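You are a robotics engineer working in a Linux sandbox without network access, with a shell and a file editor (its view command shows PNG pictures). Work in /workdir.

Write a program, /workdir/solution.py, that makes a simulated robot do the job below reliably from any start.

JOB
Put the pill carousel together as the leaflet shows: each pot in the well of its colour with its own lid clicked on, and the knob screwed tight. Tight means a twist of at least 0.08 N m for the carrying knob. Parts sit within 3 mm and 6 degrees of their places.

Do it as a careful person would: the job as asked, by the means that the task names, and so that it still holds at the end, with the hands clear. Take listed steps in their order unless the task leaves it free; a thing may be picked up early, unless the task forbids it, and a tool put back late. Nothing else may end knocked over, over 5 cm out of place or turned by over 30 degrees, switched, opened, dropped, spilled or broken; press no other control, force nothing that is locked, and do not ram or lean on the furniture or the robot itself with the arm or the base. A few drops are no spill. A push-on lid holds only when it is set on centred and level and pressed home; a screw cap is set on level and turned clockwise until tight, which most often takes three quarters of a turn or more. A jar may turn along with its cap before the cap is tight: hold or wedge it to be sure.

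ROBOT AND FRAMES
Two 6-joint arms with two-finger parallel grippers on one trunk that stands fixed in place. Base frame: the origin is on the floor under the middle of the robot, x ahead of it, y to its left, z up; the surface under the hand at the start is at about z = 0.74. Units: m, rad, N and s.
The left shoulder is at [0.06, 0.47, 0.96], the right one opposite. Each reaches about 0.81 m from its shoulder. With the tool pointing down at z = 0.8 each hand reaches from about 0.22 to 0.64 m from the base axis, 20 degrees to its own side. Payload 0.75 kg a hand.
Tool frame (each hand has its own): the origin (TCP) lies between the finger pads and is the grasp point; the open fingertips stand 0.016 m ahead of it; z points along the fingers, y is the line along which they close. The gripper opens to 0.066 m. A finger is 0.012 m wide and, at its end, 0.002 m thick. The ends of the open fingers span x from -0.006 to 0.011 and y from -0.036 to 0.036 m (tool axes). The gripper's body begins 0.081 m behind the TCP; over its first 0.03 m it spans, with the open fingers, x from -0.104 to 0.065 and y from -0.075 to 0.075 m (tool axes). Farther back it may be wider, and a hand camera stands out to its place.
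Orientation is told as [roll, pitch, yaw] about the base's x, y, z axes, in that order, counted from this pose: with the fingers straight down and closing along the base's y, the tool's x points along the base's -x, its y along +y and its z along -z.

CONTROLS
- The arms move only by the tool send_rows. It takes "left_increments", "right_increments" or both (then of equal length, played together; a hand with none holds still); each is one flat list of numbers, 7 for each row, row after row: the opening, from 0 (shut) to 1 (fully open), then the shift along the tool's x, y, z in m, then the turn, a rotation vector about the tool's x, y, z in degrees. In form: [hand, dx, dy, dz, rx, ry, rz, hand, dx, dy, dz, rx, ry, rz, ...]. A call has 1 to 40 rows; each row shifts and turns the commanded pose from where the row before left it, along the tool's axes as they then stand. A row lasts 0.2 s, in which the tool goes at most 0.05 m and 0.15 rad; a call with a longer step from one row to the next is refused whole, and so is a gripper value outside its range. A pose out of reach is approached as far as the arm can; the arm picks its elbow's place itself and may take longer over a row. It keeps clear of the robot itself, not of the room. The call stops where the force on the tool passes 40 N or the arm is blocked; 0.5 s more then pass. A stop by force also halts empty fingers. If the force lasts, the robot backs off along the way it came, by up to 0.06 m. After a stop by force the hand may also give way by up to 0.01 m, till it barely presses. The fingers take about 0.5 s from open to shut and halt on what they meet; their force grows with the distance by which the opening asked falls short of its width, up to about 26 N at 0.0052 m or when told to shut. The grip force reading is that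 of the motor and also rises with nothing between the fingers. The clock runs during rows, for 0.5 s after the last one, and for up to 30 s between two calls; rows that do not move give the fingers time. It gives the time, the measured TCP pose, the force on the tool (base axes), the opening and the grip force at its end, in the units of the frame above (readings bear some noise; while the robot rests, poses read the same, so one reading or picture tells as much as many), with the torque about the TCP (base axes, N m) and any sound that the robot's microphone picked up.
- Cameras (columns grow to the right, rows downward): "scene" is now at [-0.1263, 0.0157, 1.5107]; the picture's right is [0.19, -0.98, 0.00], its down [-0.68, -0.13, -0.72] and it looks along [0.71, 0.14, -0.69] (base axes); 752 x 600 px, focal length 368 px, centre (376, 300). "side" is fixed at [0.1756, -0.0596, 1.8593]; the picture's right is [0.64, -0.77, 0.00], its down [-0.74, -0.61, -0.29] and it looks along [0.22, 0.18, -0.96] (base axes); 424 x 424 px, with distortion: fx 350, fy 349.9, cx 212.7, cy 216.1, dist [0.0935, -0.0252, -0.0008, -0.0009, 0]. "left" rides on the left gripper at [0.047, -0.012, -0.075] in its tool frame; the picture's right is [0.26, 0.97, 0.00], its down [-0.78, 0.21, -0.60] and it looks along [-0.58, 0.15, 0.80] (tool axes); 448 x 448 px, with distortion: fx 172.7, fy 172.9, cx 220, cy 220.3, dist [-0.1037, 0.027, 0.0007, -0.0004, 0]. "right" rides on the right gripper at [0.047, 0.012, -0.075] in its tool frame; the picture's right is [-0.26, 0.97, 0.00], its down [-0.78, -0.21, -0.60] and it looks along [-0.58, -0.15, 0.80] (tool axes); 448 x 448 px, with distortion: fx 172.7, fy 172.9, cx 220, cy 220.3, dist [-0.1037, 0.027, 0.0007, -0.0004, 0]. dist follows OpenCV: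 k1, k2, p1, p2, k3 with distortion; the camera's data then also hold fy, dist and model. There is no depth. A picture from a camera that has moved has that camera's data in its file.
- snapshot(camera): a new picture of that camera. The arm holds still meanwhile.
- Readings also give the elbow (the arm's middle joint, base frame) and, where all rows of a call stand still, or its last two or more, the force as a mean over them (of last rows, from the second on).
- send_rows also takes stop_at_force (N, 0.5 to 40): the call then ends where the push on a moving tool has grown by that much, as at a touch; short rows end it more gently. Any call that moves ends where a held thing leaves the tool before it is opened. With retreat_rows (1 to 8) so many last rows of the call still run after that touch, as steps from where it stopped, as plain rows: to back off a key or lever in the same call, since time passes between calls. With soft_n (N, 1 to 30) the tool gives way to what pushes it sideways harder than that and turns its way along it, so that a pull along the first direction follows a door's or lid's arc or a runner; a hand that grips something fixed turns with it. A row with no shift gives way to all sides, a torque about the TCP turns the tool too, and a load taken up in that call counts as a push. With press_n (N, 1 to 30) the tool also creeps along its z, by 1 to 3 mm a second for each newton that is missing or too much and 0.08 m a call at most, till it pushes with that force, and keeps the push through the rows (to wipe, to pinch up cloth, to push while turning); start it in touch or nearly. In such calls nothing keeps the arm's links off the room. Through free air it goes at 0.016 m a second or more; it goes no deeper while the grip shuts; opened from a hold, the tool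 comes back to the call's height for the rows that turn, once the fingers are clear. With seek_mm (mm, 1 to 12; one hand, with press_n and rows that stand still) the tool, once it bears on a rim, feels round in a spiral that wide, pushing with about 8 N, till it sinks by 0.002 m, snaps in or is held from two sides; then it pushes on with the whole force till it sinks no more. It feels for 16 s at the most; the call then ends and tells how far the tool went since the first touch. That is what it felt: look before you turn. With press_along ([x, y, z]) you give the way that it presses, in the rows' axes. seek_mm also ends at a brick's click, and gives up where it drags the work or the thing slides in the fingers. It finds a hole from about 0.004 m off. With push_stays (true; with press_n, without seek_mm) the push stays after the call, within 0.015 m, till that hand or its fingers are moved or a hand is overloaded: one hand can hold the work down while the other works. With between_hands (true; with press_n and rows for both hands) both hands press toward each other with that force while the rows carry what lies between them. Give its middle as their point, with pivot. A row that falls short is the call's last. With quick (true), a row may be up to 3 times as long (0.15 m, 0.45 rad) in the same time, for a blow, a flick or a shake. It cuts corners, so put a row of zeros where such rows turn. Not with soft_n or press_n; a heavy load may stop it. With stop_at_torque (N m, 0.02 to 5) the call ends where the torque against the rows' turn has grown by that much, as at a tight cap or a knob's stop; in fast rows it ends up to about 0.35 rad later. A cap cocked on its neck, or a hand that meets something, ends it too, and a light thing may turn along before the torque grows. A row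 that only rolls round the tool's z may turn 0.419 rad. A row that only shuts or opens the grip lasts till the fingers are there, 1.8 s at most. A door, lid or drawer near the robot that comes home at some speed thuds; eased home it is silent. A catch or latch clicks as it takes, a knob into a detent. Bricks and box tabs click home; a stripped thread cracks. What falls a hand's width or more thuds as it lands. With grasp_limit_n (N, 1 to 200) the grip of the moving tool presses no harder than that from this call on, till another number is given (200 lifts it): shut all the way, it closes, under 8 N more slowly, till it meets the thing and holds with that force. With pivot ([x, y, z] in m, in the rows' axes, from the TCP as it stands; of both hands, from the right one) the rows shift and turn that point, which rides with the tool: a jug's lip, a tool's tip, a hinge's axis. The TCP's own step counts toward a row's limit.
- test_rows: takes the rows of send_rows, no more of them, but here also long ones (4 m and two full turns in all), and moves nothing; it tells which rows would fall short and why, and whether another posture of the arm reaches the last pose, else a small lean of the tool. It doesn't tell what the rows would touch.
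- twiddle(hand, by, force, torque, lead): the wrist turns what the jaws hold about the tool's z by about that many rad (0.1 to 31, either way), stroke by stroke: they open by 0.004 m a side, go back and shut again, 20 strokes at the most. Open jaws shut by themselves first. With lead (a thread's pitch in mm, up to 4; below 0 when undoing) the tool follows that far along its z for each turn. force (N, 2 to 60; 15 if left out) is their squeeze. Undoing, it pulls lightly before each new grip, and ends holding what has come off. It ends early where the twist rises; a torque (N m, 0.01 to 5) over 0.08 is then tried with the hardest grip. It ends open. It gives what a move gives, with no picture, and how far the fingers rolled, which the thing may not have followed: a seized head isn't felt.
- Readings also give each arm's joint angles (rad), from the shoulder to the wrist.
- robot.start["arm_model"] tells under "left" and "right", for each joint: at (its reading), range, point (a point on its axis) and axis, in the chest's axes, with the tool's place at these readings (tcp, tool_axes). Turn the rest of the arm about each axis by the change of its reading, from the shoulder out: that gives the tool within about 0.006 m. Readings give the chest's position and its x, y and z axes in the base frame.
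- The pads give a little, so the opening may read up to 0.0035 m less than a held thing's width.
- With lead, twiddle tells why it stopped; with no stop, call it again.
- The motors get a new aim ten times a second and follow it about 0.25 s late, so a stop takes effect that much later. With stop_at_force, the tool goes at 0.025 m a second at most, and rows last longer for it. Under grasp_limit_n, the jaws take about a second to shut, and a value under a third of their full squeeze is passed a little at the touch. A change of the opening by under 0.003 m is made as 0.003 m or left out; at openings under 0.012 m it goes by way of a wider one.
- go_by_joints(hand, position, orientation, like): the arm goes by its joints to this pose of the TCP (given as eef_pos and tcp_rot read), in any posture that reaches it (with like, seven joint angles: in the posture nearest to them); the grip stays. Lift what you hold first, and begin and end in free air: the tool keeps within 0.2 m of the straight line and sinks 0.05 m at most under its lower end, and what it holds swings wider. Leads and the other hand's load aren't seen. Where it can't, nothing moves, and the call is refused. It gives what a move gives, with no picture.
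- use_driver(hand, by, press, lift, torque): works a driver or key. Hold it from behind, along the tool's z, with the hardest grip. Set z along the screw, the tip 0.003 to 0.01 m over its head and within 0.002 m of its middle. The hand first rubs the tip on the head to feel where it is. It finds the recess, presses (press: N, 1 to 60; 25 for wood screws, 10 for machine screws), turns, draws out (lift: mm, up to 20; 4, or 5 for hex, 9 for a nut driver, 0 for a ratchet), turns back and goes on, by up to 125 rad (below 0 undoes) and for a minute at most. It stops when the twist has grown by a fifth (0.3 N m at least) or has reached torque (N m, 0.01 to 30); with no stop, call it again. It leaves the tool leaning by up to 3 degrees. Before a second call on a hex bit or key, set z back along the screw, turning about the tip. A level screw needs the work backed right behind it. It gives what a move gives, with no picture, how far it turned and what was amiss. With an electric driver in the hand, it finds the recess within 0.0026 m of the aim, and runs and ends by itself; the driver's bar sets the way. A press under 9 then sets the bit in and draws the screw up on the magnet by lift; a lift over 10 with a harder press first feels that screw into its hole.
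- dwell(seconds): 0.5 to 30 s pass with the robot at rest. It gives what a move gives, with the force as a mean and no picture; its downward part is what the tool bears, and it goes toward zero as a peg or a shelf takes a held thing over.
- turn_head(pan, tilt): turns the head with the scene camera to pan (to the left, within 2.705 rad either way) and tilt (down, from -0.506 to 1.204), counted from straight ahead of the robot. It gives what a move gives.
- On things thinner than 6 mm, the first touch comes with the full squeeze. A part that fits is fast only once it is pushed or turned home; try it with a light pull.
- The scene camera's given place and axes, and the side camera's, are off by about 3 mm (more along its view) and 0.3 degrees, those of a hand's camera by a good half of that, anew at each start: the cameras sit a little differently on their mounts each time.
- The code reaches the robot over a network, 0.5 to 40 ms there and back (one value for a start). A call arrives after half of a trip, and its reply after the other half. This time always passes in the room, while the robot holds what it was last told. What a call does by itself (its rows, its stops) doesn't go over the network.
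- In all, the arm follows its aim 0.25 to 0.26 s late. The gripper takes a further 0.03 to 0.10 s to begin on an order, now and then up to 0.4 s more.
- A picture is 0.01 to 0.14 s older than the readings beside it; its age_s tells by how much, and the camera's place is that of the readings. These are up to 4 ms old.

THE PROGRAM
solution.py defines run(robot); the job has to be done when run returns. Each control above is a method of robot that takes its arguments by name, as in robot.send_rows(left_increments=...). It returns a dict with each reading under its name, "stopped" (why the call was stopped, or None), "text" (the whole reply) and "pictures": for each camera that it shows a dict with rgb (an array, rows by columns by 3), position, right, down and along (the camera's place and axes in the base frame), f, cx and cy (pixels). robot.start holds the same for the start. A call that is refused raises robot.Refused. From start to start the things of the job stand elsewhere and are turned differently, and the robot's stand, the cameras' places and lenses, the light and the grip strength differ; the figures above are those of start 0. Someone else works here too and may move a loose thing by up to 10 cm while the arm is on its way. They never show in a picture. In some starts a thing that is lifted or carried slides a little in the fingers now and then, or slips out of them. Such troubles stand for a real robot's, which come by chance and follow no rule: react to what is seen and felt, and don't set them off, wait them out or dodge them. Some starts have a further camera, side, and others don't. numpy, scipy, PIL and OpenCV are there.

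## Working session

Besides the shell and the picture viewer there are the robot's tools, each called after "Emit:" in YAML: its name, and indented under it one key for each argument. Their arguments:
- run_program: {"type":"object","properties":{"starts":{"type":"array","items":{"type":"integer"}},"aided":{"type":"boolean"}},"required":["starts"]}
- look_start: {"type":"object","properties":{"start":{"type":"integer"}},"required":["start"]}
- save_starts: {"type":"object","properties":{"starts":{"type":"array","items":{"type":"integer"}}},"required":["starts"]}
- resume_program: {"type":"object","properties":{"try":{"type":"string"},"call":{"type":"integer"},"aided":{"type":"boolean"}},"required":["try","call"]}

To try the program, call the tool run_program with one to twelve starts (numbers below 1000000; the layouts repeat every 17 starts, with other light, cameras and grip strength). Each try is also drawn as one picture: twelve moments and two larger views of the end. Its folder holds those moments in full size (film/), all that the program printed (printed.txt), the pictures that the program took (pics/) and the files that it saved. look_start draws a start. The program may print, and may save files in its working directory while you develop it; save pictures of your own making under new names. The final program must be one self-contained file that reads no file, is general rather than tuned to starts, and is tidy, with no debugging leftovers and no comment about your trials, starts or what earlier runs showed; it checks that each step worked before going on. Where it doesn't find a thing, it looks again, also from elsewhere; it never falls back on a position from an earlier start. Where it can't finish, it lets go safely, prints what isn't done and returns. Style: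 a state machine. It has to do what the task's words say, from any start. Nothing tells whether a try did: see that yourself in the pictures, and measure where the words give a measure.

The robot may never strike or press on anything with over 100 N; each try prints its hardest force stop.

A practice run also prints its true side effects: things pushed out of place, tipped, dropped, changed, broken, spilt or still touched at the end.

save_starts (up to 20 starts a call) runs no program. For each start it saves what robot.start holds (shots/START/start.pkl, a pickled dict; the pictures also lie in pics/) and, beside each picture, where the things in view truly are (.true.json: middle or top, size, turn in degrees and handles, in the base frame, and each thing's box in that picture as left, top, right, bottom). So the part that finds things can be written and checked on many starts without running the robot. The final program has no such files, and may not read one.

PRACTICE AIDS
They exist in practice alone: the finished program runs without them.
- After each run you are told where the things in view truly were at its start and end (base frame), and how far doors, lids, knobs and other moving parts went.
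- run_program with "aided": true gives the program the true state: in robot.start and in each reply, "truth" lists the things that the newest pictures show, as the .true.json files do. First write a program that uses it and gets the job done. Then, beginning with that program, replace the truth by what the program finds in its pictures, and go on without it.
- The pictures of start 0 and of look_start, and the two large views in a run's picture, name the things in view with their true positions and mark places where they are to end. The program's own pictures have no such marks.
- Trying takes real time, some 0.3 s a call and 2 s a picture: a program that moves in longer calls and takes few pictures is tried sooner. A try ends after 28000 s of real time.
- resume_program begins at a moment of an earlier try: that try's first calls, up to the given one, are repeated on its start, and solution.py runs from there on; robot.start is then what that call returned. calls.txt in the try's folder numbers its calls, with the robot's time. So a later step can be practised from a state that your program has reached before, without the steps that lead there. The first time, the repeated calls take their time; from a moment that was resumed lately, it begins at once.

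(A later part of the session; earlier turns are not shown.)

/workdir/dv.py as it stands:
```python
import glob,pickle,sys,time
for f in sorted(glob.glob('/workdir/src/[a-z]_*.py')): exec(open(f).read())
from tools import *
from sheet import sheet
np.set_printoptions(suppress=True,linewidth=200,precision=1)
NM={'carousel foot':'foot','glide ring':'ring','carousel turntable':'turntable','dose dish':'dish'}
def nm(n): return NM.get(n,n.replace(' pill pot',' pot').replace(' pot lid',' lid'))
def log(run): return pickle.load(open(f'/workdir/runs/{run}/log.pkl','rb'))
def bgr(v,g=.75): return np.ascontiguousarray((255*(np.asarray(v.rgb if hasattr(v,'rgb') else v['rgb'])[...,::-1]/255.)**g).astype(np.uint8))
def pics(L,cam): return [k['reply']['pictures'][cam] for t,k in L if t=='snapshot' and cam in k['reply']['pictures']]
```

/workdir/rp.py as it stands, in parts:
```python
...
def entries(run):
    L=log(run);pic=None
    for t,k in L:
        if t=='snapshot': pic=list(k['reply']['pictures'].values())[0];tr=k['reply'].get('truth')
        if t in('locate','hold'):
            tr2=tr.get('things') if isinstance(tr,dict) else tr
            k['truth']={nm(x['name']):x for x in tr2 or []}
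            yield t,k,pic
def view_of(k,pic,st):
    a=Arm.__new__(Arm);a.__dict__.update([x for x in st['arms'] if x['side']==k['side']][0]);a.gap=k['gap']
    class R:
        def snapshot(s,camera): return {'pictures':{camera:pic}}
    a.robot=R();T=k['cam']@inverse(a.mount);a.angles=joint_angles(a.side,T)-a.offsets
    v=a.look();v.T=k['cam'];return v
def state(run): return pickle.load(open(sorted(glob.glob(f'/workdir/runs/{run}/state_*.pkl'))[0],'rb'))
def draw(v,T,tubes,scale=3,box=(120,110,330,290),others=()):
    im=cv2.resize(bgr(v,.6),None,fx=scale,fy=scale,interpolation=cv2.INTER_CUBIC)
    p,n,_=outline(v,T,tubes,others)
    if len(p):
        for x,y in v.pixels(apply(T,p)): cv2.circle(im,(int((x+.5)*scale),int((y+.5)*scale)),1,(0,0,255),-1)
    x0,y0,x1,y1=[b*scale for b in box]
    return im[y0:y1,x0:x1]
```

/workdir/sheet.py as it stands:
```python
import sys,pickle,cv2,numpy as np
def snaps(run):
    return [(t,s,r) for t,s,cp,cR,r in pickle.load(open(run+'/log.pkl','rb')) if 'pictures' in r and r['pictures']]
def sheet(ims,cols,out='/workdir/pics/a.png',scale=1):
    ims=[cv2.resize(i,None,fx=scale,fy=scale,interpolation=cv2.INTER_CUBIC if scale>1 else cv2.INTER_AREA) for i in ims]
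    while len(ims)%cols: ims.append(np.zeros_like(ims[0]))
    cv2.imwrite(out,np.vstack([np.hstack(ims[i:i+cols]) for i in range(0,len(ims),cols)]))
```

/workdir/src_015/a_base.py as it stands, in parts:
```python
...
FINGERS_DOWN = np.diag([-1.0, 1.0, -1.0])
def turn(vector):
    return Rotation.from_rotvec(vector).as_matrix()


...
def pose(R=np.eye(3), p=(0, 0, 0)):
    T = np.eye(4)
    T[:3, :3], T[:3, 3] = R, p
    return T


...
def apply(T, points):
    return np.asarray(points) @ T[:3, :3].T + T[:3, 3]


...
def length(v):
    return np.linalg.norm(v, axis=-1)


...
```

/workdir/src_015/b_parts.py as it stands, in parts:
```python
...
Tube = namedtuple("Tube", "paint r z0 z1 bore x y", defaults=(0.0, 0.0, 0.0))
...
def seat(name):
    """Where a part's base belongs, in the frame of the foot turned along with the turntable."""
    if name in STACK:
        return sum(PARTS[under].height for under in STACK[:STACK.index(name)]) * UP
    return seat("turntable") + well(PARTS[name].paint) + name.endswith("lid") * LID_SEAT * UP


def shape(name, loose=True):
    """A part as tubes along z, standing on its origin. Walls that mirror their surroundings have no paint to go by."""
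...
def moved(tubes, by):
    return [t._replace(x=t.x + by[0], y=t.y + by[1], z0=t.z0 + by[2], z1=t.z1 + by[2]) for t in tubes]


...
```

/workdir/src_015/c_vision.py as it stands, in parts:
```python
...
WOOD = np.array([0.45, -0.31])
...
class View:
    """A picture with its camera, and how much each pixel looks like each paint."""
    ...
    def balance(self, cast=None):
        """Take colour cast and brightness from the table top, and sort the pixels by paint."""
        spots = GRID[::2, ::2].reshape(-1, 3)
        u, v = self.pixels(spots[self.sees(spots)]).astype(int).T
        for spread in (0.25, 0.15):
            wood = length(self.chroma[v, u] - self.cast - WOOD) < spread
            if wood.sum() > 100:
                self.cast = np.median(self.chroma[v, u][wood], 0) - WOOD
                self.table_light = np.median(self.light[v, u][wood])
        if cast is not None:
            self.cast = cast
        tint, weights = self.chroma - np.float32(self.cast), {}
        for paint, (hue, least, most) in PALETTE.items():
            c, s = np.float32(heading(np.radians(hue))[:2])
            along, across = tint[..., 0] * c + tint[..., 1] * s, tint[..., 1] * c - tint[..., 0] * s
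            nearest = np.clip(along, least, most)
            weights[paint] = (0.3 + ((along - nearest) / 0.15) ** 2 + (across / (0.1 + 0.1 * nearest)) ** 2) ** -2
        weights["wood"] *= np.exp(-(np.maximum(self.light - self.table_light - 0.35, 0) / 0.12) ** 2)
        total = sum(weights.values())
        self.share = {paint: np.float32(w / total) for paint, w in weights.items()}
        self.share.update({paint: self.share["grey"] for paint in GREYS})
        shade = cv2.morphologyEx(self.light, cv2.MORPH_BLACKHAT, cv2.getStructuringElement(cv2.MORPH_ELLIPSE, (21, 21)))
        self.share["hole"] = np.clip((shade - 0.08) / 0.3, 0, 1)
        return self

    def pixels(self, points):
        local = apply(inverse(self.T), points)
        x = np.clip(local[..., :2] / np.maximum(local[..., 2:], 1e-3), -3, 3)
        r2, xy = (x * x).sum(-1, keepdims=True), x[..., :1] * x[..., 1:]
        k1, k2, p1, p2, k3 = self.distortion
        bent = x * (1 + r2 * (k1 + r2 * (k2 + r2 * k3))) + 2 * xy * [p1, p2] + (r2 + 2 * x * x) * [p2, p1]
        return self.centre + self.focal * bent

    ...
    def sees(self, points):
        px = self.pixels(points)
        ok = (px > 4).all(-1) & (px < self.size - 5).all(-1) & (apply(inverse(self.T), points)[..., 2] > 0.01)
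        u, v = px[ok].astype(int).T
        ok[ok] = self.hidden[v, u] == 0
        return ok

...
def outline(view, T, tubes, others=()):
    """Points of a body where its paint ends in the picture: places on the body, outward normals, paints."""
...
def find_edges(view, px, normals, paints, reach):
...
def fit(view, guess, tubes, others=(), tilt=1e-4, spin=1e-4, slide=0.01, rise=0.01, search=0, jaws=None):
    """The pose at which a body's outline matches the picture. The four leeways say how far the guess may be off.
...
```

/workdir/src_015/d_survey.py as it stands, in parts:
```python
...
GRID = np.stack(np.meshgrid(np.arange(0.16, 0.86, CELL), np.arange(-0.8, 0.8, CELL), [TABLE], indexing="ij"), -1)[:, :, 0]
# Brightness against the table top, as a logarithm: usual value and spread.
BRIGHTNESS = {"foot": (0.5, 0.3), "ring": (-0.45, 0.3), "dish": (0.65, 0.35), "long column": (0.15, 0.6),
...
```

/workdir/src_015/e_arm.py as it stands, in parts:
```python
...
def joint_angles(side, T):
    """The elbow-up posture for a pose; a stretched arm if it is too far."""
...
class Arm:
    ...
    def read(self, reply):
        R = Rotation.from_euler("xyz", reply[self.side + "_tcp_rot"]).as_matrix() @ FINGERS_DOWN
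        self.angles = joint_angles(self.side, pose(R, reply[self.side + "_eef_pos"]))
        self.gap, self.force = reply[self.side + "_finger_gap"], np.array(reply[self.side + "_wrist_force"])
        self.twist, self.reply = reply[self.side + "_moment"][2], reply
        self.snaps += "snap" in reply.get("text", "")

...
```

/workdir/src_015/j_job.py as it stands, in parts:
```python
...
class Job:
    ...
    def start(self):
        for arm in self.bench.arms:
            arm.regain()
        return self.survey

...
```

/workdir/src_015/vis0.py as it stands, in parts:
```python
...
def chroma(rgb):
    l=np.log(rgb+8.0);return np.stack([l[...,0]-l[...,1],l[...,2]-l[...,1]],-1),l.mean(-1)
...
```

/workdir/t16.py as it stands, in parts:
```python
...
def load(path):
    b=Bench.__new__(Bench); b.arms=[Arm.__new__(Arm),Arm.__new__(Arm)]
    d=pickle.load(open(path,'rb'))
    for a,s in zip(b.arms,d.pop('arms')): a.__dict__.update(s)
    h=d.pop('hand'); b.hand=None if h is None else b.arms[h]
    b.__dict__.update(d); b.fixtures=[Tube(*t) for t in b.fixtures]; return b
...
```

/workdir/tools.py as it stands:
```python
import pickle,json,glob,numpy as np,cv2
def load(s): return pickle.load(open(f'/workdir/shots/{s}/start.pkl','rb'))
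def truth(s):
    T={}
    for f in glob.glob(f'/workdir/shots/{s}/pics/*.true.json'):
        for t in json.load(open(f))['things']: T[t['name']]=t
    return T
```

```bash
cd /workdir && for s in runs/015_start*; do grep -h -B3 -A1 "sought" $s/dev.txt | grep -E "hover|down|sought|Setback" | cut -c1-150 | sed "s#^#${s#runs/015_} #"; done; grep -h "out of reach" runs/015_start*/dev.txt | cut -c1-420; grep -n "snap" runs/015_start6/dev.txt | cut -c1-330 | head
```

```text
start10 [125.2] hover [ 0.49 -0.61  3.48]
start10 [127.0] down [ 5.48 -0.53  1.31] [ 3.6 -3.1 15. ]
start10 [136.8] sought [ -1.38  -0.61 -21.59] T[0.425, 0.098, 0.851]/9/24.0 T[0.425, 0.098, 0.806]/0/171.0
start12 [151.2] hover [ 0.26 -0.19  2.93]
start12 [152.7] down [5.32 0.25 0.45] [ 3.1 -4.2 14.8]
start12 [166.3] sought [ -0.     0.55 -11.06] T[0.364, 0.01, 0.863]/7/-58.0 T[0.364, 0.011, 0.806]/0/-164.0
start2 [565.7] hover [ 0.8  -0.93  3.66]
start2 [567.2] down [ 2.5  -1.06  0.8 ] [-2.5 -2.9 11.5]
start2 [584.7] sought [ 1.31 -1.2  -4.76]  T[0.414, 0.058, 0.805]/0/-168.0
start3 [705.3] down [2.83 0.52 1.  ] [-2.7  3.7 16.6]
start3 [712.5] sought [  0.59  -0.8  -23.81] T[0.388, 0.04, 0.852]/1/-17.0 T[0.388, 0.04, 0.805]/0/-76.0
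start4 [119.7] hover [ 0.25 -0.64  3.65]
start4 [121.4] down [ 3.52 -0.54  0.33] [-4.7  5.8 13.4]
start4 [129.8] sought [  1.67   1.45 -11.79] T[0.385, 0.091, 0.863]/0/-100.0 T[0.384, 0.091, 0.806]/0/-96.0
start4 [403.6] hover [-0.53 -2.1   3.94]
start4 [405.3] down [-0.53 -0.7  -2.65] [-4.3 -7.   8.6]
start4 [414.1] sought [-2.11  0.07 -8.67]  T[0.403, 0.102, 0.805]/0/-94.0
start6 [123.1] hover [-0.06 -0.96  3.25]
start6 [124.8] down [ 4.09 -0.71  0.9 ] [ 0.5 -0.7 15.3]
start6 [136.2] sought [ 1.84 10.65  1.12] T[0.465, 0.123, 0.875]/2/-82.0 T[0.459, 0.117, 0.806]/0/85.0
start6 [136.2] !! Setback the ring did not go in
start6 [138.9] hover [-0.1  -0.76  3.86]
start6 [140.7] down [ 4.66 -0.5   0.99] [ 1.1 -1.1 16. ]
start6 [152.3] sought [4.81 9.75 1.24] T[0.467, 0.121, 0.875]/2/-81.0 T[0.459, 0.117, 0.806]/0/85.0
start6 [152.3] !! Setback the ring did not go in
start6 [641.5] hover [-0.76  0.32  1.82]
start6 [643.0] down [ 1.05 -0.82 -2.88] [-3.  -4.4  7.8]
start6 [649.6] sought [ 0.67 -1.55 -7.75] T[0.445, 0.053, 0.801]/0/49.0 T[0.459, 0.117, 0.805]/0/85.0
start6 [664.4] hover [-6.49  6.79 14.95]
start6 [666.9] down [-3.83  4.78  3.24] [-19.  -17.8   4.1]
start6 [669.0] sought [-1.86  6.03 -1.49] T[0.467, 0.048, 0.807]/3/74.0 T[0.459, 0.117, 0.805]/0/85.0
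start6 [669.0] !! Setback the red lid did not go in
start7 [461.4] hover [1.75 1.59 3.73]
start7 [463.2] down [ 2.32  1.37 -2.39] [-0.8 -1.5  8.7]
start7 [475.8] sought [-1.   -0.93 -7.63] T[0.38, 0.003, 0.801]/1/-136.0 T[0.44, 0.035, 0.805]/0/-179.0
[632.7]    >> send_rows None ["left hand out of reach, approached as far as the arm can: row 13 (row 13: the arm can't take that pose from this posture; short by 0.008 m and 0.087 rad)"]
[633.5] !! Setback the left arm: out of reach
[512.3]    >> send_rows None ["right hand out of reach, approached as far as the arm can: row 2 (row 2: the arm would meet the robot's body; short by 0.005 m and 0.0 rad)"]
[513.0] !! Setback the right arm: out of reach
[532.5]    >> send_rows None ["right hand out of reach, approached as far as the arm can: row 1 (row 1: the arm would meet the robot's body; short by 0.003 m and 0.0 rad)"]
[533.3] !! Setback the right arm: out of reach
[291.5]    >> send_rows None ["right hand out of reach, approached as far as the arm can: row 5 (row 5: the arm can't take that pose from this posture; short by 0.01 m and 0.122 rad)"]
[292.4] !! Setback the right arm: out of reach
245:[505.4]    >> send_rows None ['heard: snap']
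271:[557.0]    >> send_rows None ['heard: snap']
297:[613.3]    >> send_rows None ['heard: snap']
316:[648.9]    >> send_rows stopped in row 3 (right hand): it sank and bears again, or is held from two sides; the commanded pose is now the measured one ['the right tool went since the first touch: [0.0004, -0.0007, -0.0061]', 'heard: snap', 'stopped in row 3 (right hand): it sank and bears again, or is held from two sides; the
```

```bash
cd /workdir && cat > t17.py <<'E'
exec(open('dv.py').read())
np.set_printoptions(precision=2)
for run in ('015_start0','015_start2','015_start10'):
    L=[(t,k) for t,k in log(run) if 'reply' in k]
    for i,(t,k) in enumerate(L):
        if t=='send_rows' and 'out of reach' in k['reply']['text']:
            side='left' if 'left_increments' in k['args'] else 'right'
            r=L[i-1][1]['reply']
            j=i-1
            while side+'_eef_pos' not in L[j][1]['reply']: j-=1
            r=L[j][1]['reply']
            R=Rotation.from_euler('xyz',r[side+'_tcp_rot']).as_matrix()@FINGERS_DOWN;T=pose(R,r[side+'_eef_pos'])
            print(run,i,side,T[:3,3],joint_angles(side,T))
            for row in np.reshape(k['args'][side+'_increments'],(-1,7)):
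                T=T@pose(turn(np.radians(row[4:])),row[1:4]);print('   ',T[:3,3]*1e3,joint_angles(side,T))
E
python3 t17.py; grep -h "seated" runs/015_start*/dev.txt | awk '{print}' | sed 's/T\[.*//' | python3 -c "
import sys,re,numpy as np,collections
D=collections.defaultdict(list)
for l in sys.stdin:
    m=re.match(r'\[.*?\] seated (.*) q ([\d.]+) \[(.*)\]',l); n=m[1]; n=n.split()[1] if n.endswith(('pot','lid')) else n
    D[n].append([float(m[2])]+[float(x) for x in m[3].split()])
np.set_printoptions(precision=2,suppress=True,linewidth=200)
for n,v in D.items():
    v=np.array(v);print(n,len(v),'q',np.percentile(v[:,0],[0,5,50]),'xy',np.percentile(np.hypot(v[:,1],v[:,2]),[50,95,100]),'z',np.percentile(v[:,3],[0,5,50,95,100]),'tilt',np.percentile(np.hypot(v[:,4],v[:,5]),[50,95,100]))
"
```

```text
015_start0 376 left [0.36 0.07 0.82] [-1.2   0.69  1.55  0.86  1.06 -2.01]
    [356.95  66.34 833.23] [-1.2   0.65  1.56  0.88  1.04 -2.01]
    [356.15  68.25 833.02] [-1.2   0.64  1.59  0.89  1.02 -2.  ]
    [357.34  73.2  832.7 ] [-1.2   0.61  1.64  0.92  0.97 -2.  ]
    [355.92  77.65 832.24] [-1.19  0.58  1.71  0.97  0.91 -1.99]
    [354.56  83.32 831.69] [-1.18  0.54  1.78  1.02  0.84 -1.98]
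    [353.55  90.14 831.07] [-1.17  0.5   1.87  1.1   0.75 -1.97]
    [353.2   97.94 830.4 ] [-1.14  0.46  1.95  1.2   0.65 -1.97]
    [353.78 106.51 829.73] [-1.11  0.42  2.03  1.33  0.55 -2.  ]
    [355.49 115.57 829.05] [-1.06  0.38  2.11  1.5   0.44 -2.03]
    [358.45 124.81 828.38] [-1.    0.35  2.17  1.73  0.33 -2.11]
    [362.66 133.99 827.68] [-0.92  0.33  2.21  2.08  0.23 -2.3 ]
    [368.19 142.96 826.92] [-0.85  0.32  2.24  2.69  0.15 -2.74]
    [375.53 151.24 826.56] [-0.77  0.32  2.24 -2.75  0.15  2.86]
    [383.12 156.4  817.59] [-0.69  0.35  2.21 -2.12  0.21  2.39]
    [389.93 161.32 817.34] [-0.63  0.37  2.18 -1.78  0.29  2.19]
    [396.21 165.06 817.08] [-0.58  0.39  2.14 -1.57  0.37  2.09]
    [401.74 167.77 816.85] [-0.54  0.41  2.1  -1.43  0.44  2.05]
    [406.27 169.6  816.68] [-0.51  0.42  2.07 -1.34  0.49  2.03]
    [409.63 170.75 816.56] [-0.49  0.44  2.04 -1.27  0.54  2.02]
    [411.7  171.37 816.48] [-0.48  0.45  2.02 -1.24  0.56  2.01]
    [412.4  171.56 816.46] [-0.48  0.45  2.01 -1.23  0.57  2.01]
    [412.4  171.56 816.46] [-0.48  0.45  2.01 -1.23  0.57  2.01]
015_start2 146 right [ 0.39 -0.01  0.8 ] [ 0.85  0.65  1.69  1.12  0.31 -1.41]
    [388.9  -10.35 814.49] [ 0.86  0.62  1.71  1.1   0.29 -1.36]
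    [385.16  -9.31 814.13] [ 0.88  0.61  1.72  1.08  0.24 -1.3 ]
    [379.49  -6.76 814.04] [ 0.92  0.6   1.75  0.99  0.16 -1.13]
    [373.21  -4.   813.4 ] [ 0.97  0.59  1.76  0.33  0.08 -0.35]
    [370.21   0.86 803.64] [ 1.03  0.62  1.74 -0.96  0.14  1.07]
    [363.64   7.6  804.65] [ 1.09  0.64  1.71 -1.14  0.26  1.38]
    [357.25  14.27 804.75] [ 1.14  0.66  1.66 -1.11  0.38  1.49]
    [352.56  20.73 805.04] [ 1.18  0.69  1.6  -1.07  0.49  1.55]
    [349.39  26.01 805.24] [ 1.21  0.72  1.55 -1.03  0.58  1.59]
    [347.61  29.47 805.36] [ 1.22  0.74  1.5  -1.    0.63  1.61]
    [347.04  30.67 805.4 ] [ 1.23  0.74  1.49 -0.99  0.65  1.62]
    [347.04  30.67 805.4 ] [ 1.23  0.74  1.49 -0.99  0.65  1.62]
015_start10 291 right [ 0.25 -0.44  0.79] [-0.38  0.18  2.62  0.73  0.78 -2.69]
    [ 245.47 -441.59  787.11] [-0.37  0.21  2.62  0.75  0.76 -2.71]
    [ 245.06 -440.52  774.68] [-0.37  0.27  2.62  0.8   0.72 -2.77]
    [ 252.27 -442.78  768.82] [-0.36  0.3   2.6   0.82  0.7  -2.8 ]
    [ 252.06 -442.95  762.74] [-0.37  0.32  2.6   0.85  0.68 -2.83]
    [ 251.84 -443.12  756.65] [-0.37  0.35  2.6   0.87  0.66 -2.86]
    [ 251.84 -443.12  756.65] [-0.37  0.35  2.6   0.87  0.66 -2.86]
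015_start10 301 right [ 0.25 -0.44  0.76] [-0.37  0.35  2.6   0.87  0.67 -2.86]
    [ 244.03 -439.28  757.37] [-0.37  0.35  2.62  0.87  0.67 -2.86]
    [ 244.03 -439.28  757.37] [-0.37  0.35  2.62  0.87  0.67 -2.86]
ring 11 q [0. 0. 0.] xy [0. 0. 0.] z [0. 0. 0. 0. 0.] tilt [0. 0. 0.]
turntable 11 q [0.82 0.83 0.9 ] xy [0.04 0.08 0.1 ] z [0.02 0.03 0.05 0.08 0.09] tilt [ 5.57 12.93 15.57]
pot 71 q [0.7  0.76 0.94] xy [0.83 2.54 2.88] z [-1.05 -0.23  0.64  2.15  4.29] tilt [20.98 43.08 66.78]
lid 66 q [0.76 0.88 0.97] xy [0.55 1.69 2.78] z [-0.95 -0.72 -0.03  0.84  2.89] tilt [17.09 43.85 56.93]
long column 9 q [0. 0. 0.] xy [0. 0. 0.] z [0. 0. 0. 0. 0.] tilt [0. 0. 0.]
dish 9 q [0.92 0.92 0.97] xy [0.67 1.14 1.28] z [0.95 1.07 1.42 1.75 1.85] tilt [ 6.69 21.83 27.41]
short column 9 q [0. 0. 0.] xy [0. 0. 0.] z [0. 0. 0. 0. 0.] tilt [0. 0. 0.]
knob 9 q [0.87 0.88 0.91] xy [0.8  2.35 3.02] z [-2.51 -1.67  1.44  2.07  2.31] tilt [ 74.75 140.76 161.47]
```

```bash
cd /workdir && cat > t18.py <<'E'
exec(open('rp.py').read())
def car(fitted): return [t for n in fitted for t in moved(shape(n,loose=False),seat(n))]
rows=[]
for s in (0,1,2,3,4,5,6,7,8,10,12,13):
    run=f'015_start{s}'
    q=[float(l.split(' q ')[1].split()[0]) for l in open(f'runs/{run}/dev.txt') if 'locate foot' in l]
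    print(s,np.round(np.percentile(q,[0,10,50,90]),2).tolist())
ims=[]
for run in ('015_start5','015_start4'):
  st=state(run);n=0
  for t,k,pic in entries(run):
    if t=='locate' and k['name']=='foot' and 'turntable' in k['fitted']:
        v=view_of(k,pic,st);others=[(T,[Tube(*x) for x in ts]) for T,ts in k['others']]
        f=fit(v,k['T'],car(k['fitted']),others,tilt=.003,spin=.1,slide=.02,rise=.002)
        if f.quality<.5 and n<2:
            n+=1
            im=cv2.resize(bgr(v,.7),None,fx=2,fy=2,interpolation=cv2.INTER_CUBIC)
            p,nn,pa=outline(v,f.T,car(k['fitted']),others);px=v.pixels(apply(f.T,p));e,ok=find_edges(v,px,nn,pa,2.5)
            good=ok&(abs(((e-px)*nn).sum(1))<1.2)
            for (x,y),g,o in zip(px,good,ok): cv2.circle(im,(int(2*x+1),int(2*y+1)),1,(0,255,0) if g else (0,0,255) if not o else (255,0,0),-1)
            ims.append(im[60:640,100:800]);print(run,f.quality,v.cast,k['side'])
cv2.imwrite('pics/a.png',np.vstack([np.hstack(ims[:2]),np.hstack(ims[2:4])]) if len(ims)>3 else np.hstack(ims))
E
python3 t18.py
```

```text
0 [0.73, 0.76, 0.84, 0.92]
1 [0.75, 0.77, 0.83, 0.92]
2 [0.71, 0.79, 0.85, 0.92]
3 [0.69, 0.71, 0.84, 0.91]
4 [0.08, 0.7, 0.83, 0.92]
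5 [0.43, 0.46, 0.79, 1.0]
6 [0.62, 0.77, 0.86, 1.0]
7 [0.78, 0.8, 0.84, 0.92]
8 [0.75, 0.77, 0.83, 0.89]
10 [0.67, 0.78, 0.83, 0.92]
12 [0.71, 0.75, 0.83, 0.9]
13 [0.01, 0.01, 0.03, 0.98]
015_start5 0.43854748603351956 [0. 0.] right
015_start5 0.47075208913649025 [0. 0.] right
```

View /workdir/pics/a.png

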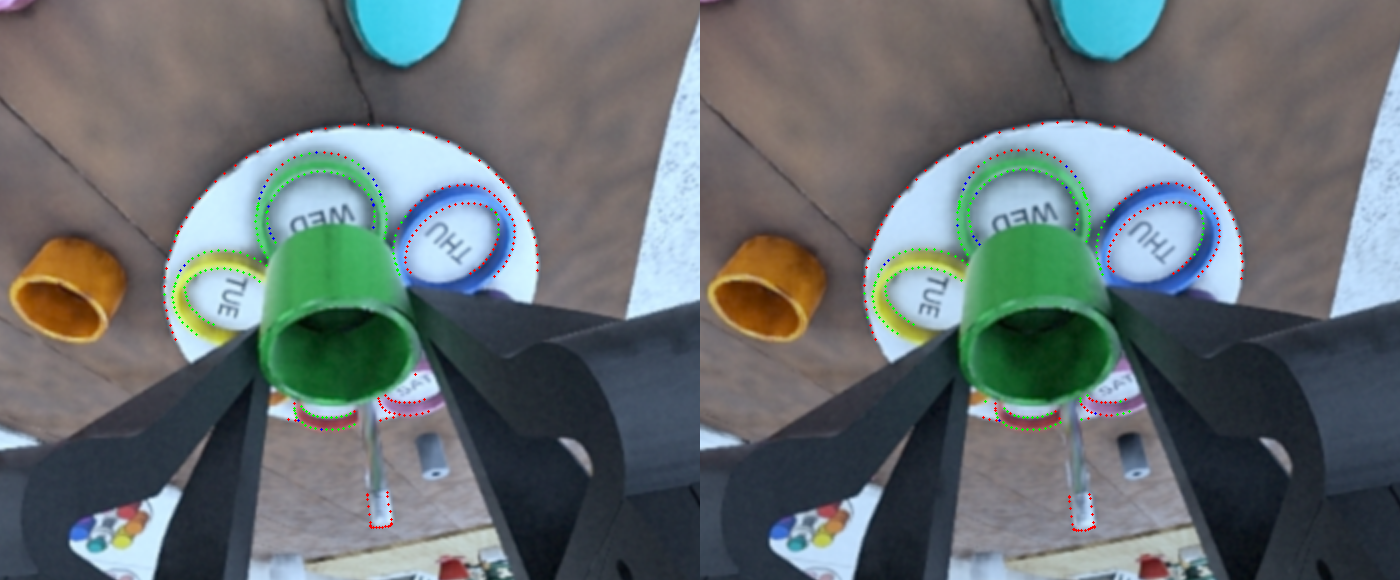

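```bash
cd /workdir && cat > t19.py <<'E'
exec(open('rp.py').read())
np.set_printoptions(precision=2)
core=GRID[(GRID[...,0]>.24)&(GRID[...,0]<.66)&(abs(GRID[...,1])<.38)][::3]
for run in sorted(glob.glob('runs/015_start*'))+sorted(glob.glob('runs/012_start*')):
    run=run[5:]
    try: st=state(run);L=log(run)
    except Exception as e: continue
    out=run
    for cam in ('scene','left','right'):
        cs=[]
        for p in pics(L,cam)[:5]:
            v=View(p);u,w=v.pixels(core[v.sees(core)]).astype(int).T
            cs.append(np.median(v.chroma[w,u],0)-WOOD)
        used=[a['cast'] for a in st['arms'] if a['side']==cam]
        out+=f' | {cam} {np.median(cs,0)} '+(str(used[0]) if used else '')
    print(out)
    del L
E
python3 t19.py 2>&1 | head -30; python3 - <<'E'
exec(open('/workdir/dv.py').read())
np.set_printoptions(precision=2)
core=GRID[(GRID[...,0]>.24)&(GRID[...,0]<.66)&(abs(GRID[...,1])<.38)][::3]
for f in sorted(glob.glob('/workdir/shots/*/start.pkl')):
    s=pickle.load(open(f,'rb'));out=f.split('/')[-2]
    for cam in ('scene','left','right'):
        v=View(s['pictures'][cam]);u,w=v.pixels(core[v.sees(core)]).astype(int).T
        c=v.chroma[w,u];l=v.light[w,u];c=c[l>np.percentile(l,35)]
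        out+=f' {np.median(c,0)-WOOD}'
    print(out)
E
```

```text
015_start0 | scene [ 0.04 -0.06]  | left [ 0.01 -0.02] [ 0.03 -0.06] | right [-0.   -0.03] [ 0.01 -0.06]
015_start1 | scene [-0.03 -0.03]  | left [-0.04  0.02] [-0.02 -0.04] | right [-0.01 -0.03] [ 0.01 -0.06]
015_start10 | scene [0.01 0.03]  | left [0.07 0.05] [0.08 0.02] | right [0.04 0.03] [0.06 0.01]
015_start12 | scene [ 0.01 -0.03]  | left [ 0.09 -0.04] [ 0.13 -0.09] | right [ 0.11 -0.05] [ 0.12 -0.09]
015_start13 | scene [ 0.01 -0.  ]  | left [-0.05  0.05] [-0.02  0.01] | right [ 0.04 -0.01] [ 0.07 -0.04]
015_start2 | scene [0.07 0.  ]  | left [-0.03  0.05] [-0.   -0.01] | right [0.02 0.04] [0.03 0.01]
015_start3 | scene [-0.07  0.02]  | left [-0.06  0.03] [-0.02 -0.02] | right [-0.06  0.11] [-0.05  0.06]
015_start4 | scene [ 0.1 -0.1]  | left [-0.02 -0.02] [ 0.   -0.08] | right [-0.02 -0.01] [ 0.01 -0.07]
015_start5 | scene [0.01 0.04]  | left [0.05 0.03] [0.07 0.01] | right [-0.32  0.31] [0. 0.]
015_start6 | scene [-0.08  0.1 ]  | left [-0.08  0.12] [-0.06  0.09] | right [-0.09  0.14] [-0.08  0.11]
015_start7 | scene [-0.01  0.04]  | left [-0.07  0.09] [-0.07  0.06] | right [-0.04  0.11] [-0.02  0.06]
015_start8 | scene [ 0.04 -0.1 ]  | left [-0.02 -0.01] [ 0.03 -0.08] | right [ 0.02 -0.06] [ 0.05 -0.08]
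012_start0 | scene [ 0.03 -0.05]  | left [ 0.01 -0.02] [ 0.03 -0.06] | right [-0.   -0.03] [ 0.01 -0.05]
012_start2 | scene [0.06 0.  ]  | left [-0.03  0.05] [-0.   -0.01] | right [0.02 0.04] [0.03 0.01]
012_start3 | scene [-0.08  0.03]  | left [-0.06  0.03] [-0.02 -0.02] | right [-0.07  0.11] [-0.05  0.06]
012_start4 | scene [ 0.09 -0.08]  | left [-0.05 -0.  ] [ 0.   -0.08] | right [-0.03 -0.01] [ 0.01 -0.07]
012_start5 | scene [0.01 0.04]  | left [0.06 0.03] [0.07 0.01] | right [-0.32  0.31] [0. 0.]
012_start6 | scene [-0.08  0.11]  | left [-0.08  0.12] [-0.06  0.09] | right [-0.09  0.14] [-0.08  0.11]
012_start7 | scene [-0.01  0.04]  | left [-0.07  0.09] [-0.07  0.06] | right [-0.04  0.1 ] [-0.02  0.06]
0 [ 0.03 -0.05] [ 0.03 -0.06] [ 0.01 -0.06]
1 [-0.03 -0.03] [-0.02 -0.03] [ 0.02 -0.07]
10 [0.01 0.03] [0.1  0.01] [0.05 0.01]
1000 [0.02 0.03] [ 0.06 -0.06] [ 0.06 -0.06]
11 [ 0.   -0.05] [-0.01 -0.02] [ 0.05 -0.05]
12 [ 0.01 -0.02] [ 0.11 -0.07] [ 0.15 -0.08]
123456 [-0.06  0.08] [0.05 0.04] [-0.03  0.09]
13 [0.01 0.  ] [-0.04  0.02] [ 0.06 -0.03]
14 [-0.01  0.01] [ 0.07 -0.01] [ 0.04 -0.06]
15 [-0.04  0.05] [-0.03  0.03] [-0.04  0.07]
16 [-0.06  0.08] [0.01 0.01] [-0.06  0.08]
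17 [ 0.08 -0.  ] [0.01 0.05] [0.06 0.02]
18 [0.01 0.02] [-0.    0.03] [0.04 0.04]
2 [0.07 0.  ] [ 0.04 -0.01] [0.06 0.  ]
22 [0.05 0.01] [0.05 0.03] [0.   0.01]
3 [-0.08  0.03] [-0.02 -0.02] [-0.04  0.06]
39 [ 0.09 -0.04] [ 0.07 -0.02] [-0.01  0.01]
4 [ 0.1  -0.08] [-0.   -0.07] [ 0.03 -0.06]
5 [0.02 0.03] [0.06 0.02] [-0.3   0.29]
6 [-0.08  0.1 ] [-0.06  0.1 ] [-0.08  0.12]
7 [-0.01  0.04] [-0.07  0.07] [-0.01  0.06]
8 [ 0.03 -0.08] [ 0.03 -0.08] [ 0.03 -0.08]
9 [-0.07  0.06] [-0.11  0.07] [-0.06  0.04]
```

```bash
cd /workdir && python3 - <<'E'
import re
p='src/c_vision.py';s=open(p).read()
old=s[s.index('        spots = GRID[::2, ::2].reshape(-1, 3)\n'):s.index('        tint, weights =')]
new='''        u, v = self.pixels(MIDDLE[self.sees(MIDDLE)]).astype(int).T
        for spread in (np.inf, 0.25, 0.15):
            wood = length(self.chroma[v, u] - self.cast - WOOD) < spread
            if wood.sum() > 100:
                self.cast = np.median(self.chroma[v, u][wood], 0) - WOOD
                self.table_light = np.median(self.light[v, u][wood])
            if cast is not None:
                self.cast = cast
'''
s=s.replace(old,new);open(p,'w').write(s)
p='src/d_survey.py';s=open(p).read()
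s=s.replace('''# Brightness against''','''MIDDLE = GRID[20:126:2, 95:306:2].reshape(-1, 3)  # most of this is bare table top
# Brightness against''');open(p,'w').write(s)
E
cat > t20.py <<'E'
exec(open('rp.py').read())
np.set_printoptions(precision=2)
def car(fitted): return [t for n in fitted for t in moved(shape(n,loose=False),seat(n))]
run='015_start5';st=state(run);L=log(run)
for a in st['arms']:
    cs=[]
    for p in pics(L,a['side'])[:5]:
        cs.append(view_of(dict(side=a['side'],gap=.066,cam=View(p).T),p,dict(arms=[dict(a,cast=None)])).cast)
    print(a['side'],a['cast'],np.array(cs).round(2).tolist());a['cast']=np.median(cs,0)
for t,k,pic in entries(run):
    if t=='locate' and k['name']=='foot' and 'turntable' in k['fitted']:
        v=view_of(k,pic,st);others=[(T,[Tube(*x) for x in ts]) for T,ts in k['others']]
        f=fit(v,k['T'],car(k['fitted']),others,tilt=.003,spin=.1,slide=.02,rise=.002);print(k['side'],'%.2f'%f.quality,'%.2f'%v.table_light,end=' | ')
E
python3 t20.py; echo; grep -B6 -A14 "not where" runs/015_start4/dev.txt | grep -v STATE | cut -c1-170 | head -60;  grep -B6 -A3 "not where" runs/015_start13/dev.txt | grep -v STATE | cut -c1-170 | head -14
```

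```text
left [0.07 0.01] [[0.07, 0.02], [0.06, 0.02], [0.09, 0.0], [0.11, -0.01], [0.07, 0.01]]
right [0. 0.] [[-0.31, 0.3], [-0.32, 0.3], [-0.31, 0.29], [-0.3, 0.28], [-0.3, 0.29]]
left 0.85 4.58 | left 0.80 4.72 | left 0.79 4.76 | right 0.91 4.60 | right 0.92 4.51 | right 0.90 4.57 | right 0.90 4.62 | right 0.91 4.63 | right 0.90 4.58 | right 0.89 4.59 | left 0.83 4.71 | left 0.71 4.54 | left 0.80 4.72 | left 0.80 4.70 | 
[67.0] locate ring q 1.00 [ 0.   -0.07  1.5  -0.37  0.83 -0.  ] z 0.7415
[70.5] grasp miss [ 1.09 -0.01  0.95  1.75  0.32 -3.2 ]
[73.7] in hand ring q 0.91 [ 1.83  1.95 -1.32] slid q 0.90 [ 1.36  1.6  -0.97 -3.35  2.78  0.75] T[0.575, -0.016, 0.762]/0/-162.0
[73.7] === fit ring
[78.1] in hand ring q 0.82 [0. 0. 0.] slid q 0.84 [ 0.45  0.57 -0.46  2.76 -1.99  0.54] T[0.434, 0.038, 0.89]/0/-158.0
[78.1] locate foot q 0.10 [ 5.75 55.65  1.4   0.34 -0.07  0.  ] z 0.7414
[78.1] !! Setback the foot is not where it was
[78.1] === recover ring
[78.1] === fit ring
[79.6] in hand ring q 0.78 [ 0. -0. -0.] slid q 0.78 [ 0.46  0.58 -0.47  3.41 -2.52 -0.27] T[0.435, 0.037, 0.888]/0/-158.0
[79.6] locate foot q 0.10 [ 3.37 54.96  1.73  0.34 -0.12  0.  ] z 0.7417
[79.6] !! Setback the foot is not where it was
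[79.6] === recover ring
[79.6] === fit ring
[81.0] in hand ring q 0.82 [0. 0. 0.] slid q 0.82 [ 0.37  0.48 -0.37  2.65 -1.94  0.59] T[0.435, 0.038, 0.89]/0/-158.0
[81.0] locate foot q 0.08 [ 8.03 52.13  3.47  0.83 -0.28 -0.  ] z 0.7435
[81.0] !! Setback the foot is not where it was
[81.0] === recover ring
[81.0] === park_part ring
[85.8] in hand ring q 1.00 [0. 0. 0.] slid q 1.00 [ 0.04  0.59 -0.35 18.82 -0.2  -3.29] T[0.336, -0.083, 0.764]/0/-123.0
[89.9] === plan ring
[89.9] === pick ring
[89.9] stance left lean 0.3 cost 0.3
[104.6] locate ring q 0.98 [ 1.22 -5.06  1.64 -0.82  1.35 -0.  ] z 0.7416
[108.0] grasp miss [-0.49  0.52 -1.14 -5.38 -0.69 -5.47]
[110.7] in hand ring q 1.00 [-0.06 -0.33  0.17] slid q 1.00 [  0.22  -0.73  -0.35 -13.32  -4.26   0.08] T[0.332, -0.08, 0.759]/1/-123.0
[110.7] === fit ring
[115.0] in hand ring q 0.76 [-0.  0. -0.] slid q 0.76 [-0.53  0.6   0.57 -2.8  -2.41  1.24] T[0.435, 0.041, 0.889]/0/-100.0
[115.0] locate foot q 1.00 [-51.01  50.49  -0.54   0.06   0.05   0.  ] z 0.7395
[119.7] hover [ 0.25 -0.64  3.65]
--
[594.7] seated blue lid q 0.98 [ 0.31  0.51 -0.14 11.14 24.56  0.  ]  T[0.403, 0.103, 0.778]/0/-158.0
[594.7] === plan blue lid
[594.7] === pick long column
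[594.7] stance left lean 0.1 cost 0.2
[605.5] locate long column q 0.22 [ -6.88 -11.41  -3.63   0.53  -1.11  -0.  ] z 0.7364
[605.5] !! Setback the long column is not where it was
[605.5] === recover long column
[608.0] === survey long column
[612.8] carousel from the head 0.8872727272727273 [-1.63 -1.42 -0.   -0.    0.   -5.68]
[616.2] === search long column
[616.2] missing ['long column']
[629.8] === plan long column
[629.8] === pick long column
[629.8] stance left lean 0.0 cost 0.9
[633.5] locate long column q 0.94 [ 0.45 -0.77  1.72  0.61  1.62 -0.  ] z 0.7417
[635.5] grasp miss [ 0.66 -0.6   0.73 -1.08 -0.25 -3.75]
[638.2] in hand long column q 1.00 [-0.16  0.1  -0.11] slid q 1.00 [-0.19  0.08 -0.19  0.38  3.26  1.04] T[0.231, 0.077, 0.781]/0/-41.0
[638.2] === fit long column
[642.7] in hand long column q 0.75 [ 0. -0.  0.] slid q 0.76 [ 0.15 -0.13 -0.57  4.73  4.39  0.17] T[0.4, 0.103, 0.906]/0/-81.0
[119.4] locate ring q 0.97 [-0.49  0.04  0.87  0.02 -0.88  0.  ] z 0.7409
[123.8] grasp miss [ 0.59  0.04 -0.35  0.95  0.12 -3.28]
[126.5] in hand ring q 0.97 [ 0.57 -0.51  0.1 ] slid q 0.99 [ 0.55 -0.49  0.13  0.64  0.71 -1.65] T[0.616, 0.303, 0.762]/0/26.0
[126.5] === fit ring
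[131.5] in hand ring q 0.90 [-0.  0. -0.] slid q 0.87 [ 0.49 -0.46 -0.5   1.67  1.65  0.98] T[0.445, 0.077, 0.89]/0/23.0
[131.5] locate foot q 0.04 [ 22.39 -38.74   0.29  -0.02  -0.03  -0.  ] z 0.7394
[131.5] !! Setback the foot is not where it was
[131.5] === recover ring
[131.5] === fit ring
[132.9] in hand ring q 0.89 [-0. -0. -0.] slid q 0.88 [ 0.52 -0.53 -0.47  4.52  4.46  5.97] T[0.446, 0.077, 0.89]/0/23.0
[132.9] locate foot q 0.03 [ 31.5  -41.72   0.64  -0.04  -0.02   0.  ] z 0.7397
[132.9] !! Setback the foot is not where it was
[132.9] === recover ring
[132.9] === fit ring
```

```bash
cd /workdir && cat > t21.py <<'E'
exec(open('dv.py').read())
np.set_printoptions(precision=3)
# jumps of things in the truth that the robot did not cause
for run in sys.argv[1:]:
    L=log(run);last={};out=[];dev=open(f'runs/{run}/dev.txt').read().split('\n')
    ev=[(float(l[1:l.index(']')]),l.split('=== ')[1]) for l in dev if '=== ' in l]
    t=0
    for tag,k in L:
        if 'reply' not in k: continue
        r=k['reply'];t=r.get('t',t);tr=r.get('truth') or [];tr=tr.get('things',[]) if isinstance(tr,dict) else tr
        for x in tr:
            n=nm(x['name']);c=np.array(x['centre'])
            if n in last and length((c-last[n][0])[:2])>.012 and abs(c[2]-last[n][0][2])<.002 and (c[2]<.762 or n=='foot'):
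                doing=[e for tt,e in ev if last[n][1]-1<=tt<=t]
                if not any(e=='park_part '+n or (e.startswith('drag') and n=='foot') for e in doing):
                    out.append(f"{n} {last[n][1]:.0f}-{t:.0f}s by {(c-last[n][0])[:2]} yaw {last[n][2]}->{x['yaw']} during {doing[-3:]}")
            last[n]=(c,t,x['yaw'])
    print(run,*out,sep='\n   ')
E
python3 t21.py $(ls runs | grep 015_) | cut -c1-200
```

```text
015_start0
   foot 136-144s by [-0.15  -0.069] yaw -93.0->-108.0 during []
015_start1
   foot 79-83s by [-0.076  0.05 ] yaw 19.0->18.0 during []
015_start10
   foot 100-103s by [-0.052 -0.039] yaw 178.0->171.0 during []
   green pot 199-203s by [-0.026 -0.057] yaw -95.0->-95.0 during ['recover green pot']
015_start12
   foot 117-124s by [-0.16   0.039] yaw -177.0->-164.0 during []
   red pot 311-316s by [0.034 0.054] yaw -48.0->-49.0 during ['plan orange pot', 'pick red pot', 'recover red pot']
   red pot 316-318s by [0.011 0.018] yaw -49.0->-49.0 during ['recover red pot']
015_start13
   foot 105-110s by [-0.126  0.003] yaw -92.0->-100.0 during []
   foot 114-119s by [ 0.068 -0.067] yaw -100.0->-99.0 during ['plan ring', 'pick ring']
015_start2
015_start3
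   dish 632-636s by [-0.034  0.082] yaw -80.0->-80.0 during ['recover dish']
015_start4
   foot 26-29s by [-0.052  0.051] yaw -97.0->-96.0 during []
015_start5
   foot 94-99s by [-0.079 -0.061] yaw -97.0->-108.0 during []
   blue pot 352-358s by [0.016 0.054] yaw -64.0->-64.0 during ['plan orange lid', 'pick blue pot', 'recover blue pot']
015_start6
   foot 77-80s by [-0.052 -0.024] yaw 89.0->85.0 during []
   red pot 734-737s by [0.008 0.009] yaw 176.0->165.0 during ['plan red lid', 'pick red lid', 'stop red lid']
015_start7
   green pot 151-156s by [0.007 0.061] yaw 101.0->96.0 during ['recover green pot']
015_start8
   pink pot 350-356s by [0.004 0.087] yaw 113.0->119.0 during ['recover pink pot']
```

```bash
cd /workdir && grep -h -B4 -A3 -E "force|leaves|left the" runs/015_start3/dev.txt | grep -v STATE | cut -c1-230 | head -50; grep -h pressed runs/015_start*/dev.txt | python3 -c "
import sys,re,numpy as np
v=np.array([[float(x) for x in re.sub(r'[\[\]]',' ',l.split('pressed')[1]).split()] for l in sys.stdin])
np.set_printoptions(precision=1,suppress=True,linewidth=200)
for f in (14,20,27):
  for sn in (0,1):
    w=v[(v[:,0]==f)&(v[:,1]==sn)]
    if len(w): print(f,sn,len(w),'lat',np.percentile(np.hypot(w[:,2],w[:,3]),[0,50,90,100]),'z',np.percentile(w[:,4],[0,10,50,90,100]))
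"
cat > t22.py <<'E'
exec(open('rp.py').read())
ims=[];keep=[]
for s in (0,1,2,3,4,7,8,10,12):
  run=f'015_start{s}';st=state(run)
  for t,k,pic in entries(run):
    if t=='hold':
        keep.append((run,{a:b for a,b in k.items()},pic,dict(arms=st['arms'])))
pickle.dump(keep,open('/tmp/holds.pkl','wb'));print(len(keep))
for run,k,pic,st in keep:
    lean=np.arccos(-k['tool'][2,2])
    if k['name'].endswith('pot') and k['first'] and lean>.55 and len(ims)<6:
        v=view_of(k,pic,st);ims.append(draw(v,k['T'],shape(k['name']),scale=4,box=(165,105,285,235)));print(run,k['name'],lean)
cv2.imwrite('pics/a.png',np.vstack([np.hstack(ims[:3]),np.hstack(ims[3:6])]))
E
python3 t22.py
```

```text
[432.1] locate orange lid q 1.00 [ 4.53  1.42 -1.55 -0.53  0.95 -0.  ] z 0.7385
[433.9] grasp miss [-1.46  0.78 -1.06  4.53  4.12 -0.2 ]
[436.5] in hand orange lid q 0.99 [-0.04 -0.13  0.89] slid q 1.00 [ 0.05 -0.06  0.81  2.34 -3.91  0.44] T[0.405, -0.439, 0.766]/0/-173.0
[436.5] === fit orange lid
[440.5]    >> send_rows stopped in row 14 (right hand): the held thing left the tool; the commanded pose is now the measured one ['stopped in row 14 (right hand): the held thing left the tool; the commanded pose is now the measure
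[441.2] !! Setback the right arm: stopped in row 14 (right hand): the held thing left the tool; the commanded pose is now the measured one
[441.2] === recover orange lid
[443.9] === survey orange lid
[450.4] carousel from the head 0.8993055555555556 [-2.92 -0.28 -0.   -0.   -0.    7.78]
--
[667.5] === pick short column
[667.5] stance left lean 0.1 cost 0.4
[672.3] locate short column q 0.97 [-3.22 -2.3  -3.3   0.59  0.37 -0.  ] z 0.7367
[676.8] grasp miss [-0.85  0.7  -1.19  1.82  1.2   3.03]
[677.6]    >> send_rows stopped in row 1 (left hand): the force on the tool passed its limit at 40 N (the readings are from after the stop); the commanded pose is now the measured one ['stops so far: 1, the hardest at 40 N', 'stop
[678.4]    >> go_by_joints None ['stops so far: 1, the hardest at 40 N']
[678.4] !! Setback the left arm: stopped in row 1 (left hand): the force on the tool passed its limit at 40 N (the readings are from after the stop); the commanded pose is now the measured one
[678.4] === recover short column
[679.7]    >> send_rows None ['stops so far: 1, the hardest at 40 N']
[681.0]    >> send_rows None ['stops so far: 1, the hardest at 40 N']
14 0 4 lat [ 4.1  5.2  8.9 10.3] z [-1.  -0.8 -0.2  1.4  2. ]
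14 1 64 lat [1.3 4.8 6.6 9.8] z [-3.9 -2.6 -1.4 -0.6  3.4]
20 0 3 lat [14.7 15.8 20.2 21.3] z [-1.  -1.  -0.8  1.5  2.1]
20 1 1 lat [11.8 11.8 11.8 11.8] z [-1.1 -1.1 -1.1 -1.1 -1.1]
27 0 2 lat [22.7 26.7 29.9 30.7] z [-0.8 -0.8 -0.7 -0.5 -0.5]
27 1 1 lat [25.7 25.7 25.7 25.7] z [0.8 0.8 0.8 0.8 0.8]
400
015_start0 red pot 0.601419104157054
015_start2 orange pot 0.5973295365068283
015_start7 red pot 0.6106625431630819
015_start8 pink pot 0.6109629090755586
015_start8 blue pot 0.700779616945393Traceback (most recent call last):
  File "/workdir/t22.py", line 13, in <module>
    cv2.imwrite('pics/a.png',np.vstack([np.hstack(ims[:3]),np.hstack(ims[3:6])]))
                             ~~~~~~~~~^^^^^^^^^^^^^^^^^^^^^^^^^^^^^^^^^^^^^^^^^^
    return _nx.concatenate(arrs, 0, dtype=dtype, casting=casting)
           ~~~~~~~~~~~~~~~^^^^^^^^^^^^^^^^^^^^^^^^^^^^^^^^^^^^^^^
ValueError: all the input array dimensions except for the concatenation axis must match exactly, but along dimension 1, the array at index 0 has size 1440 and the array at index 1 has size 960
```

View /workdir/pics/a.png

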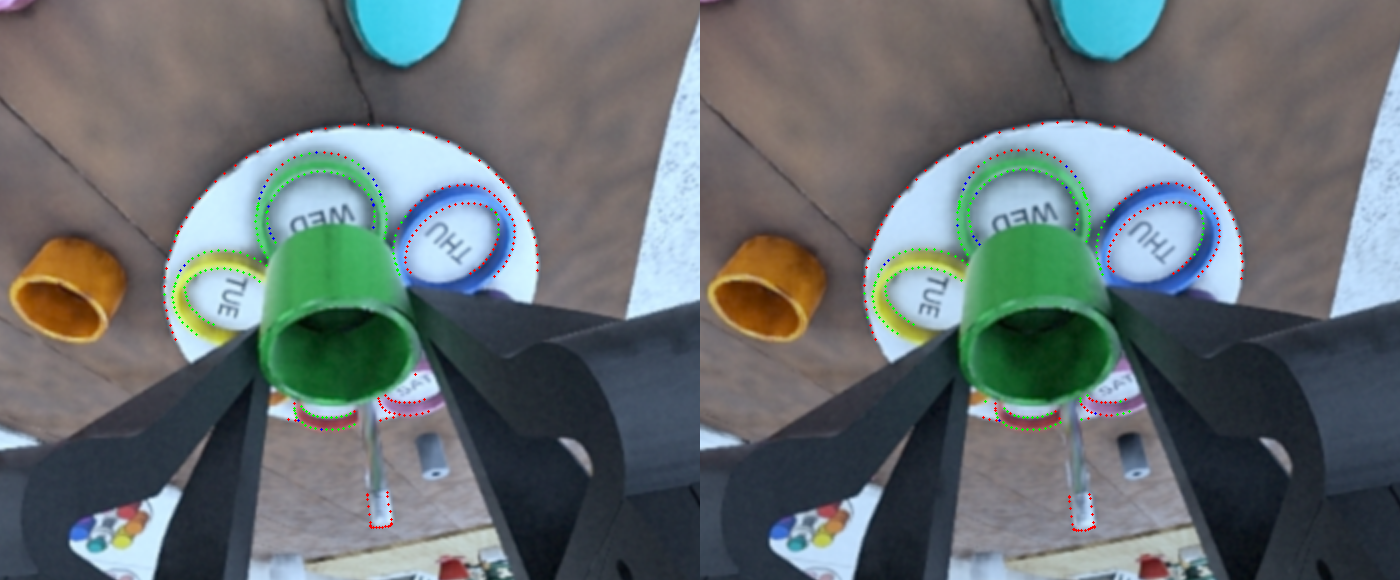

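```bash
cd /workdir && cat > t22.py <<'E'
exec(open('rp.py').read())
ims=[];keep=pickle.load(open('/tmp/holds.pkl','rb'))
for run,k,pic,st in keep:
    lean=np.arccos(-k['tool'][2,2])
    if k['name'].endswith('pot') and k['first'] and lean>.55 and len(ims)<3:
        v=view_of(k,pic,st);ims.append(draw(v,k['T'],shape(k['name']),scale=4,box=(165,105,285,235)));print(run,k['name'],lean)
cv2.imwrite('pics/a.png',np.hstack(ims))
E
python3 t22.py
```

```text
015_start0 red pot 0.601419104157054
015_start2 orange pot 0.5973295365068283
015_start7 red pot 0.6106625431630819
```

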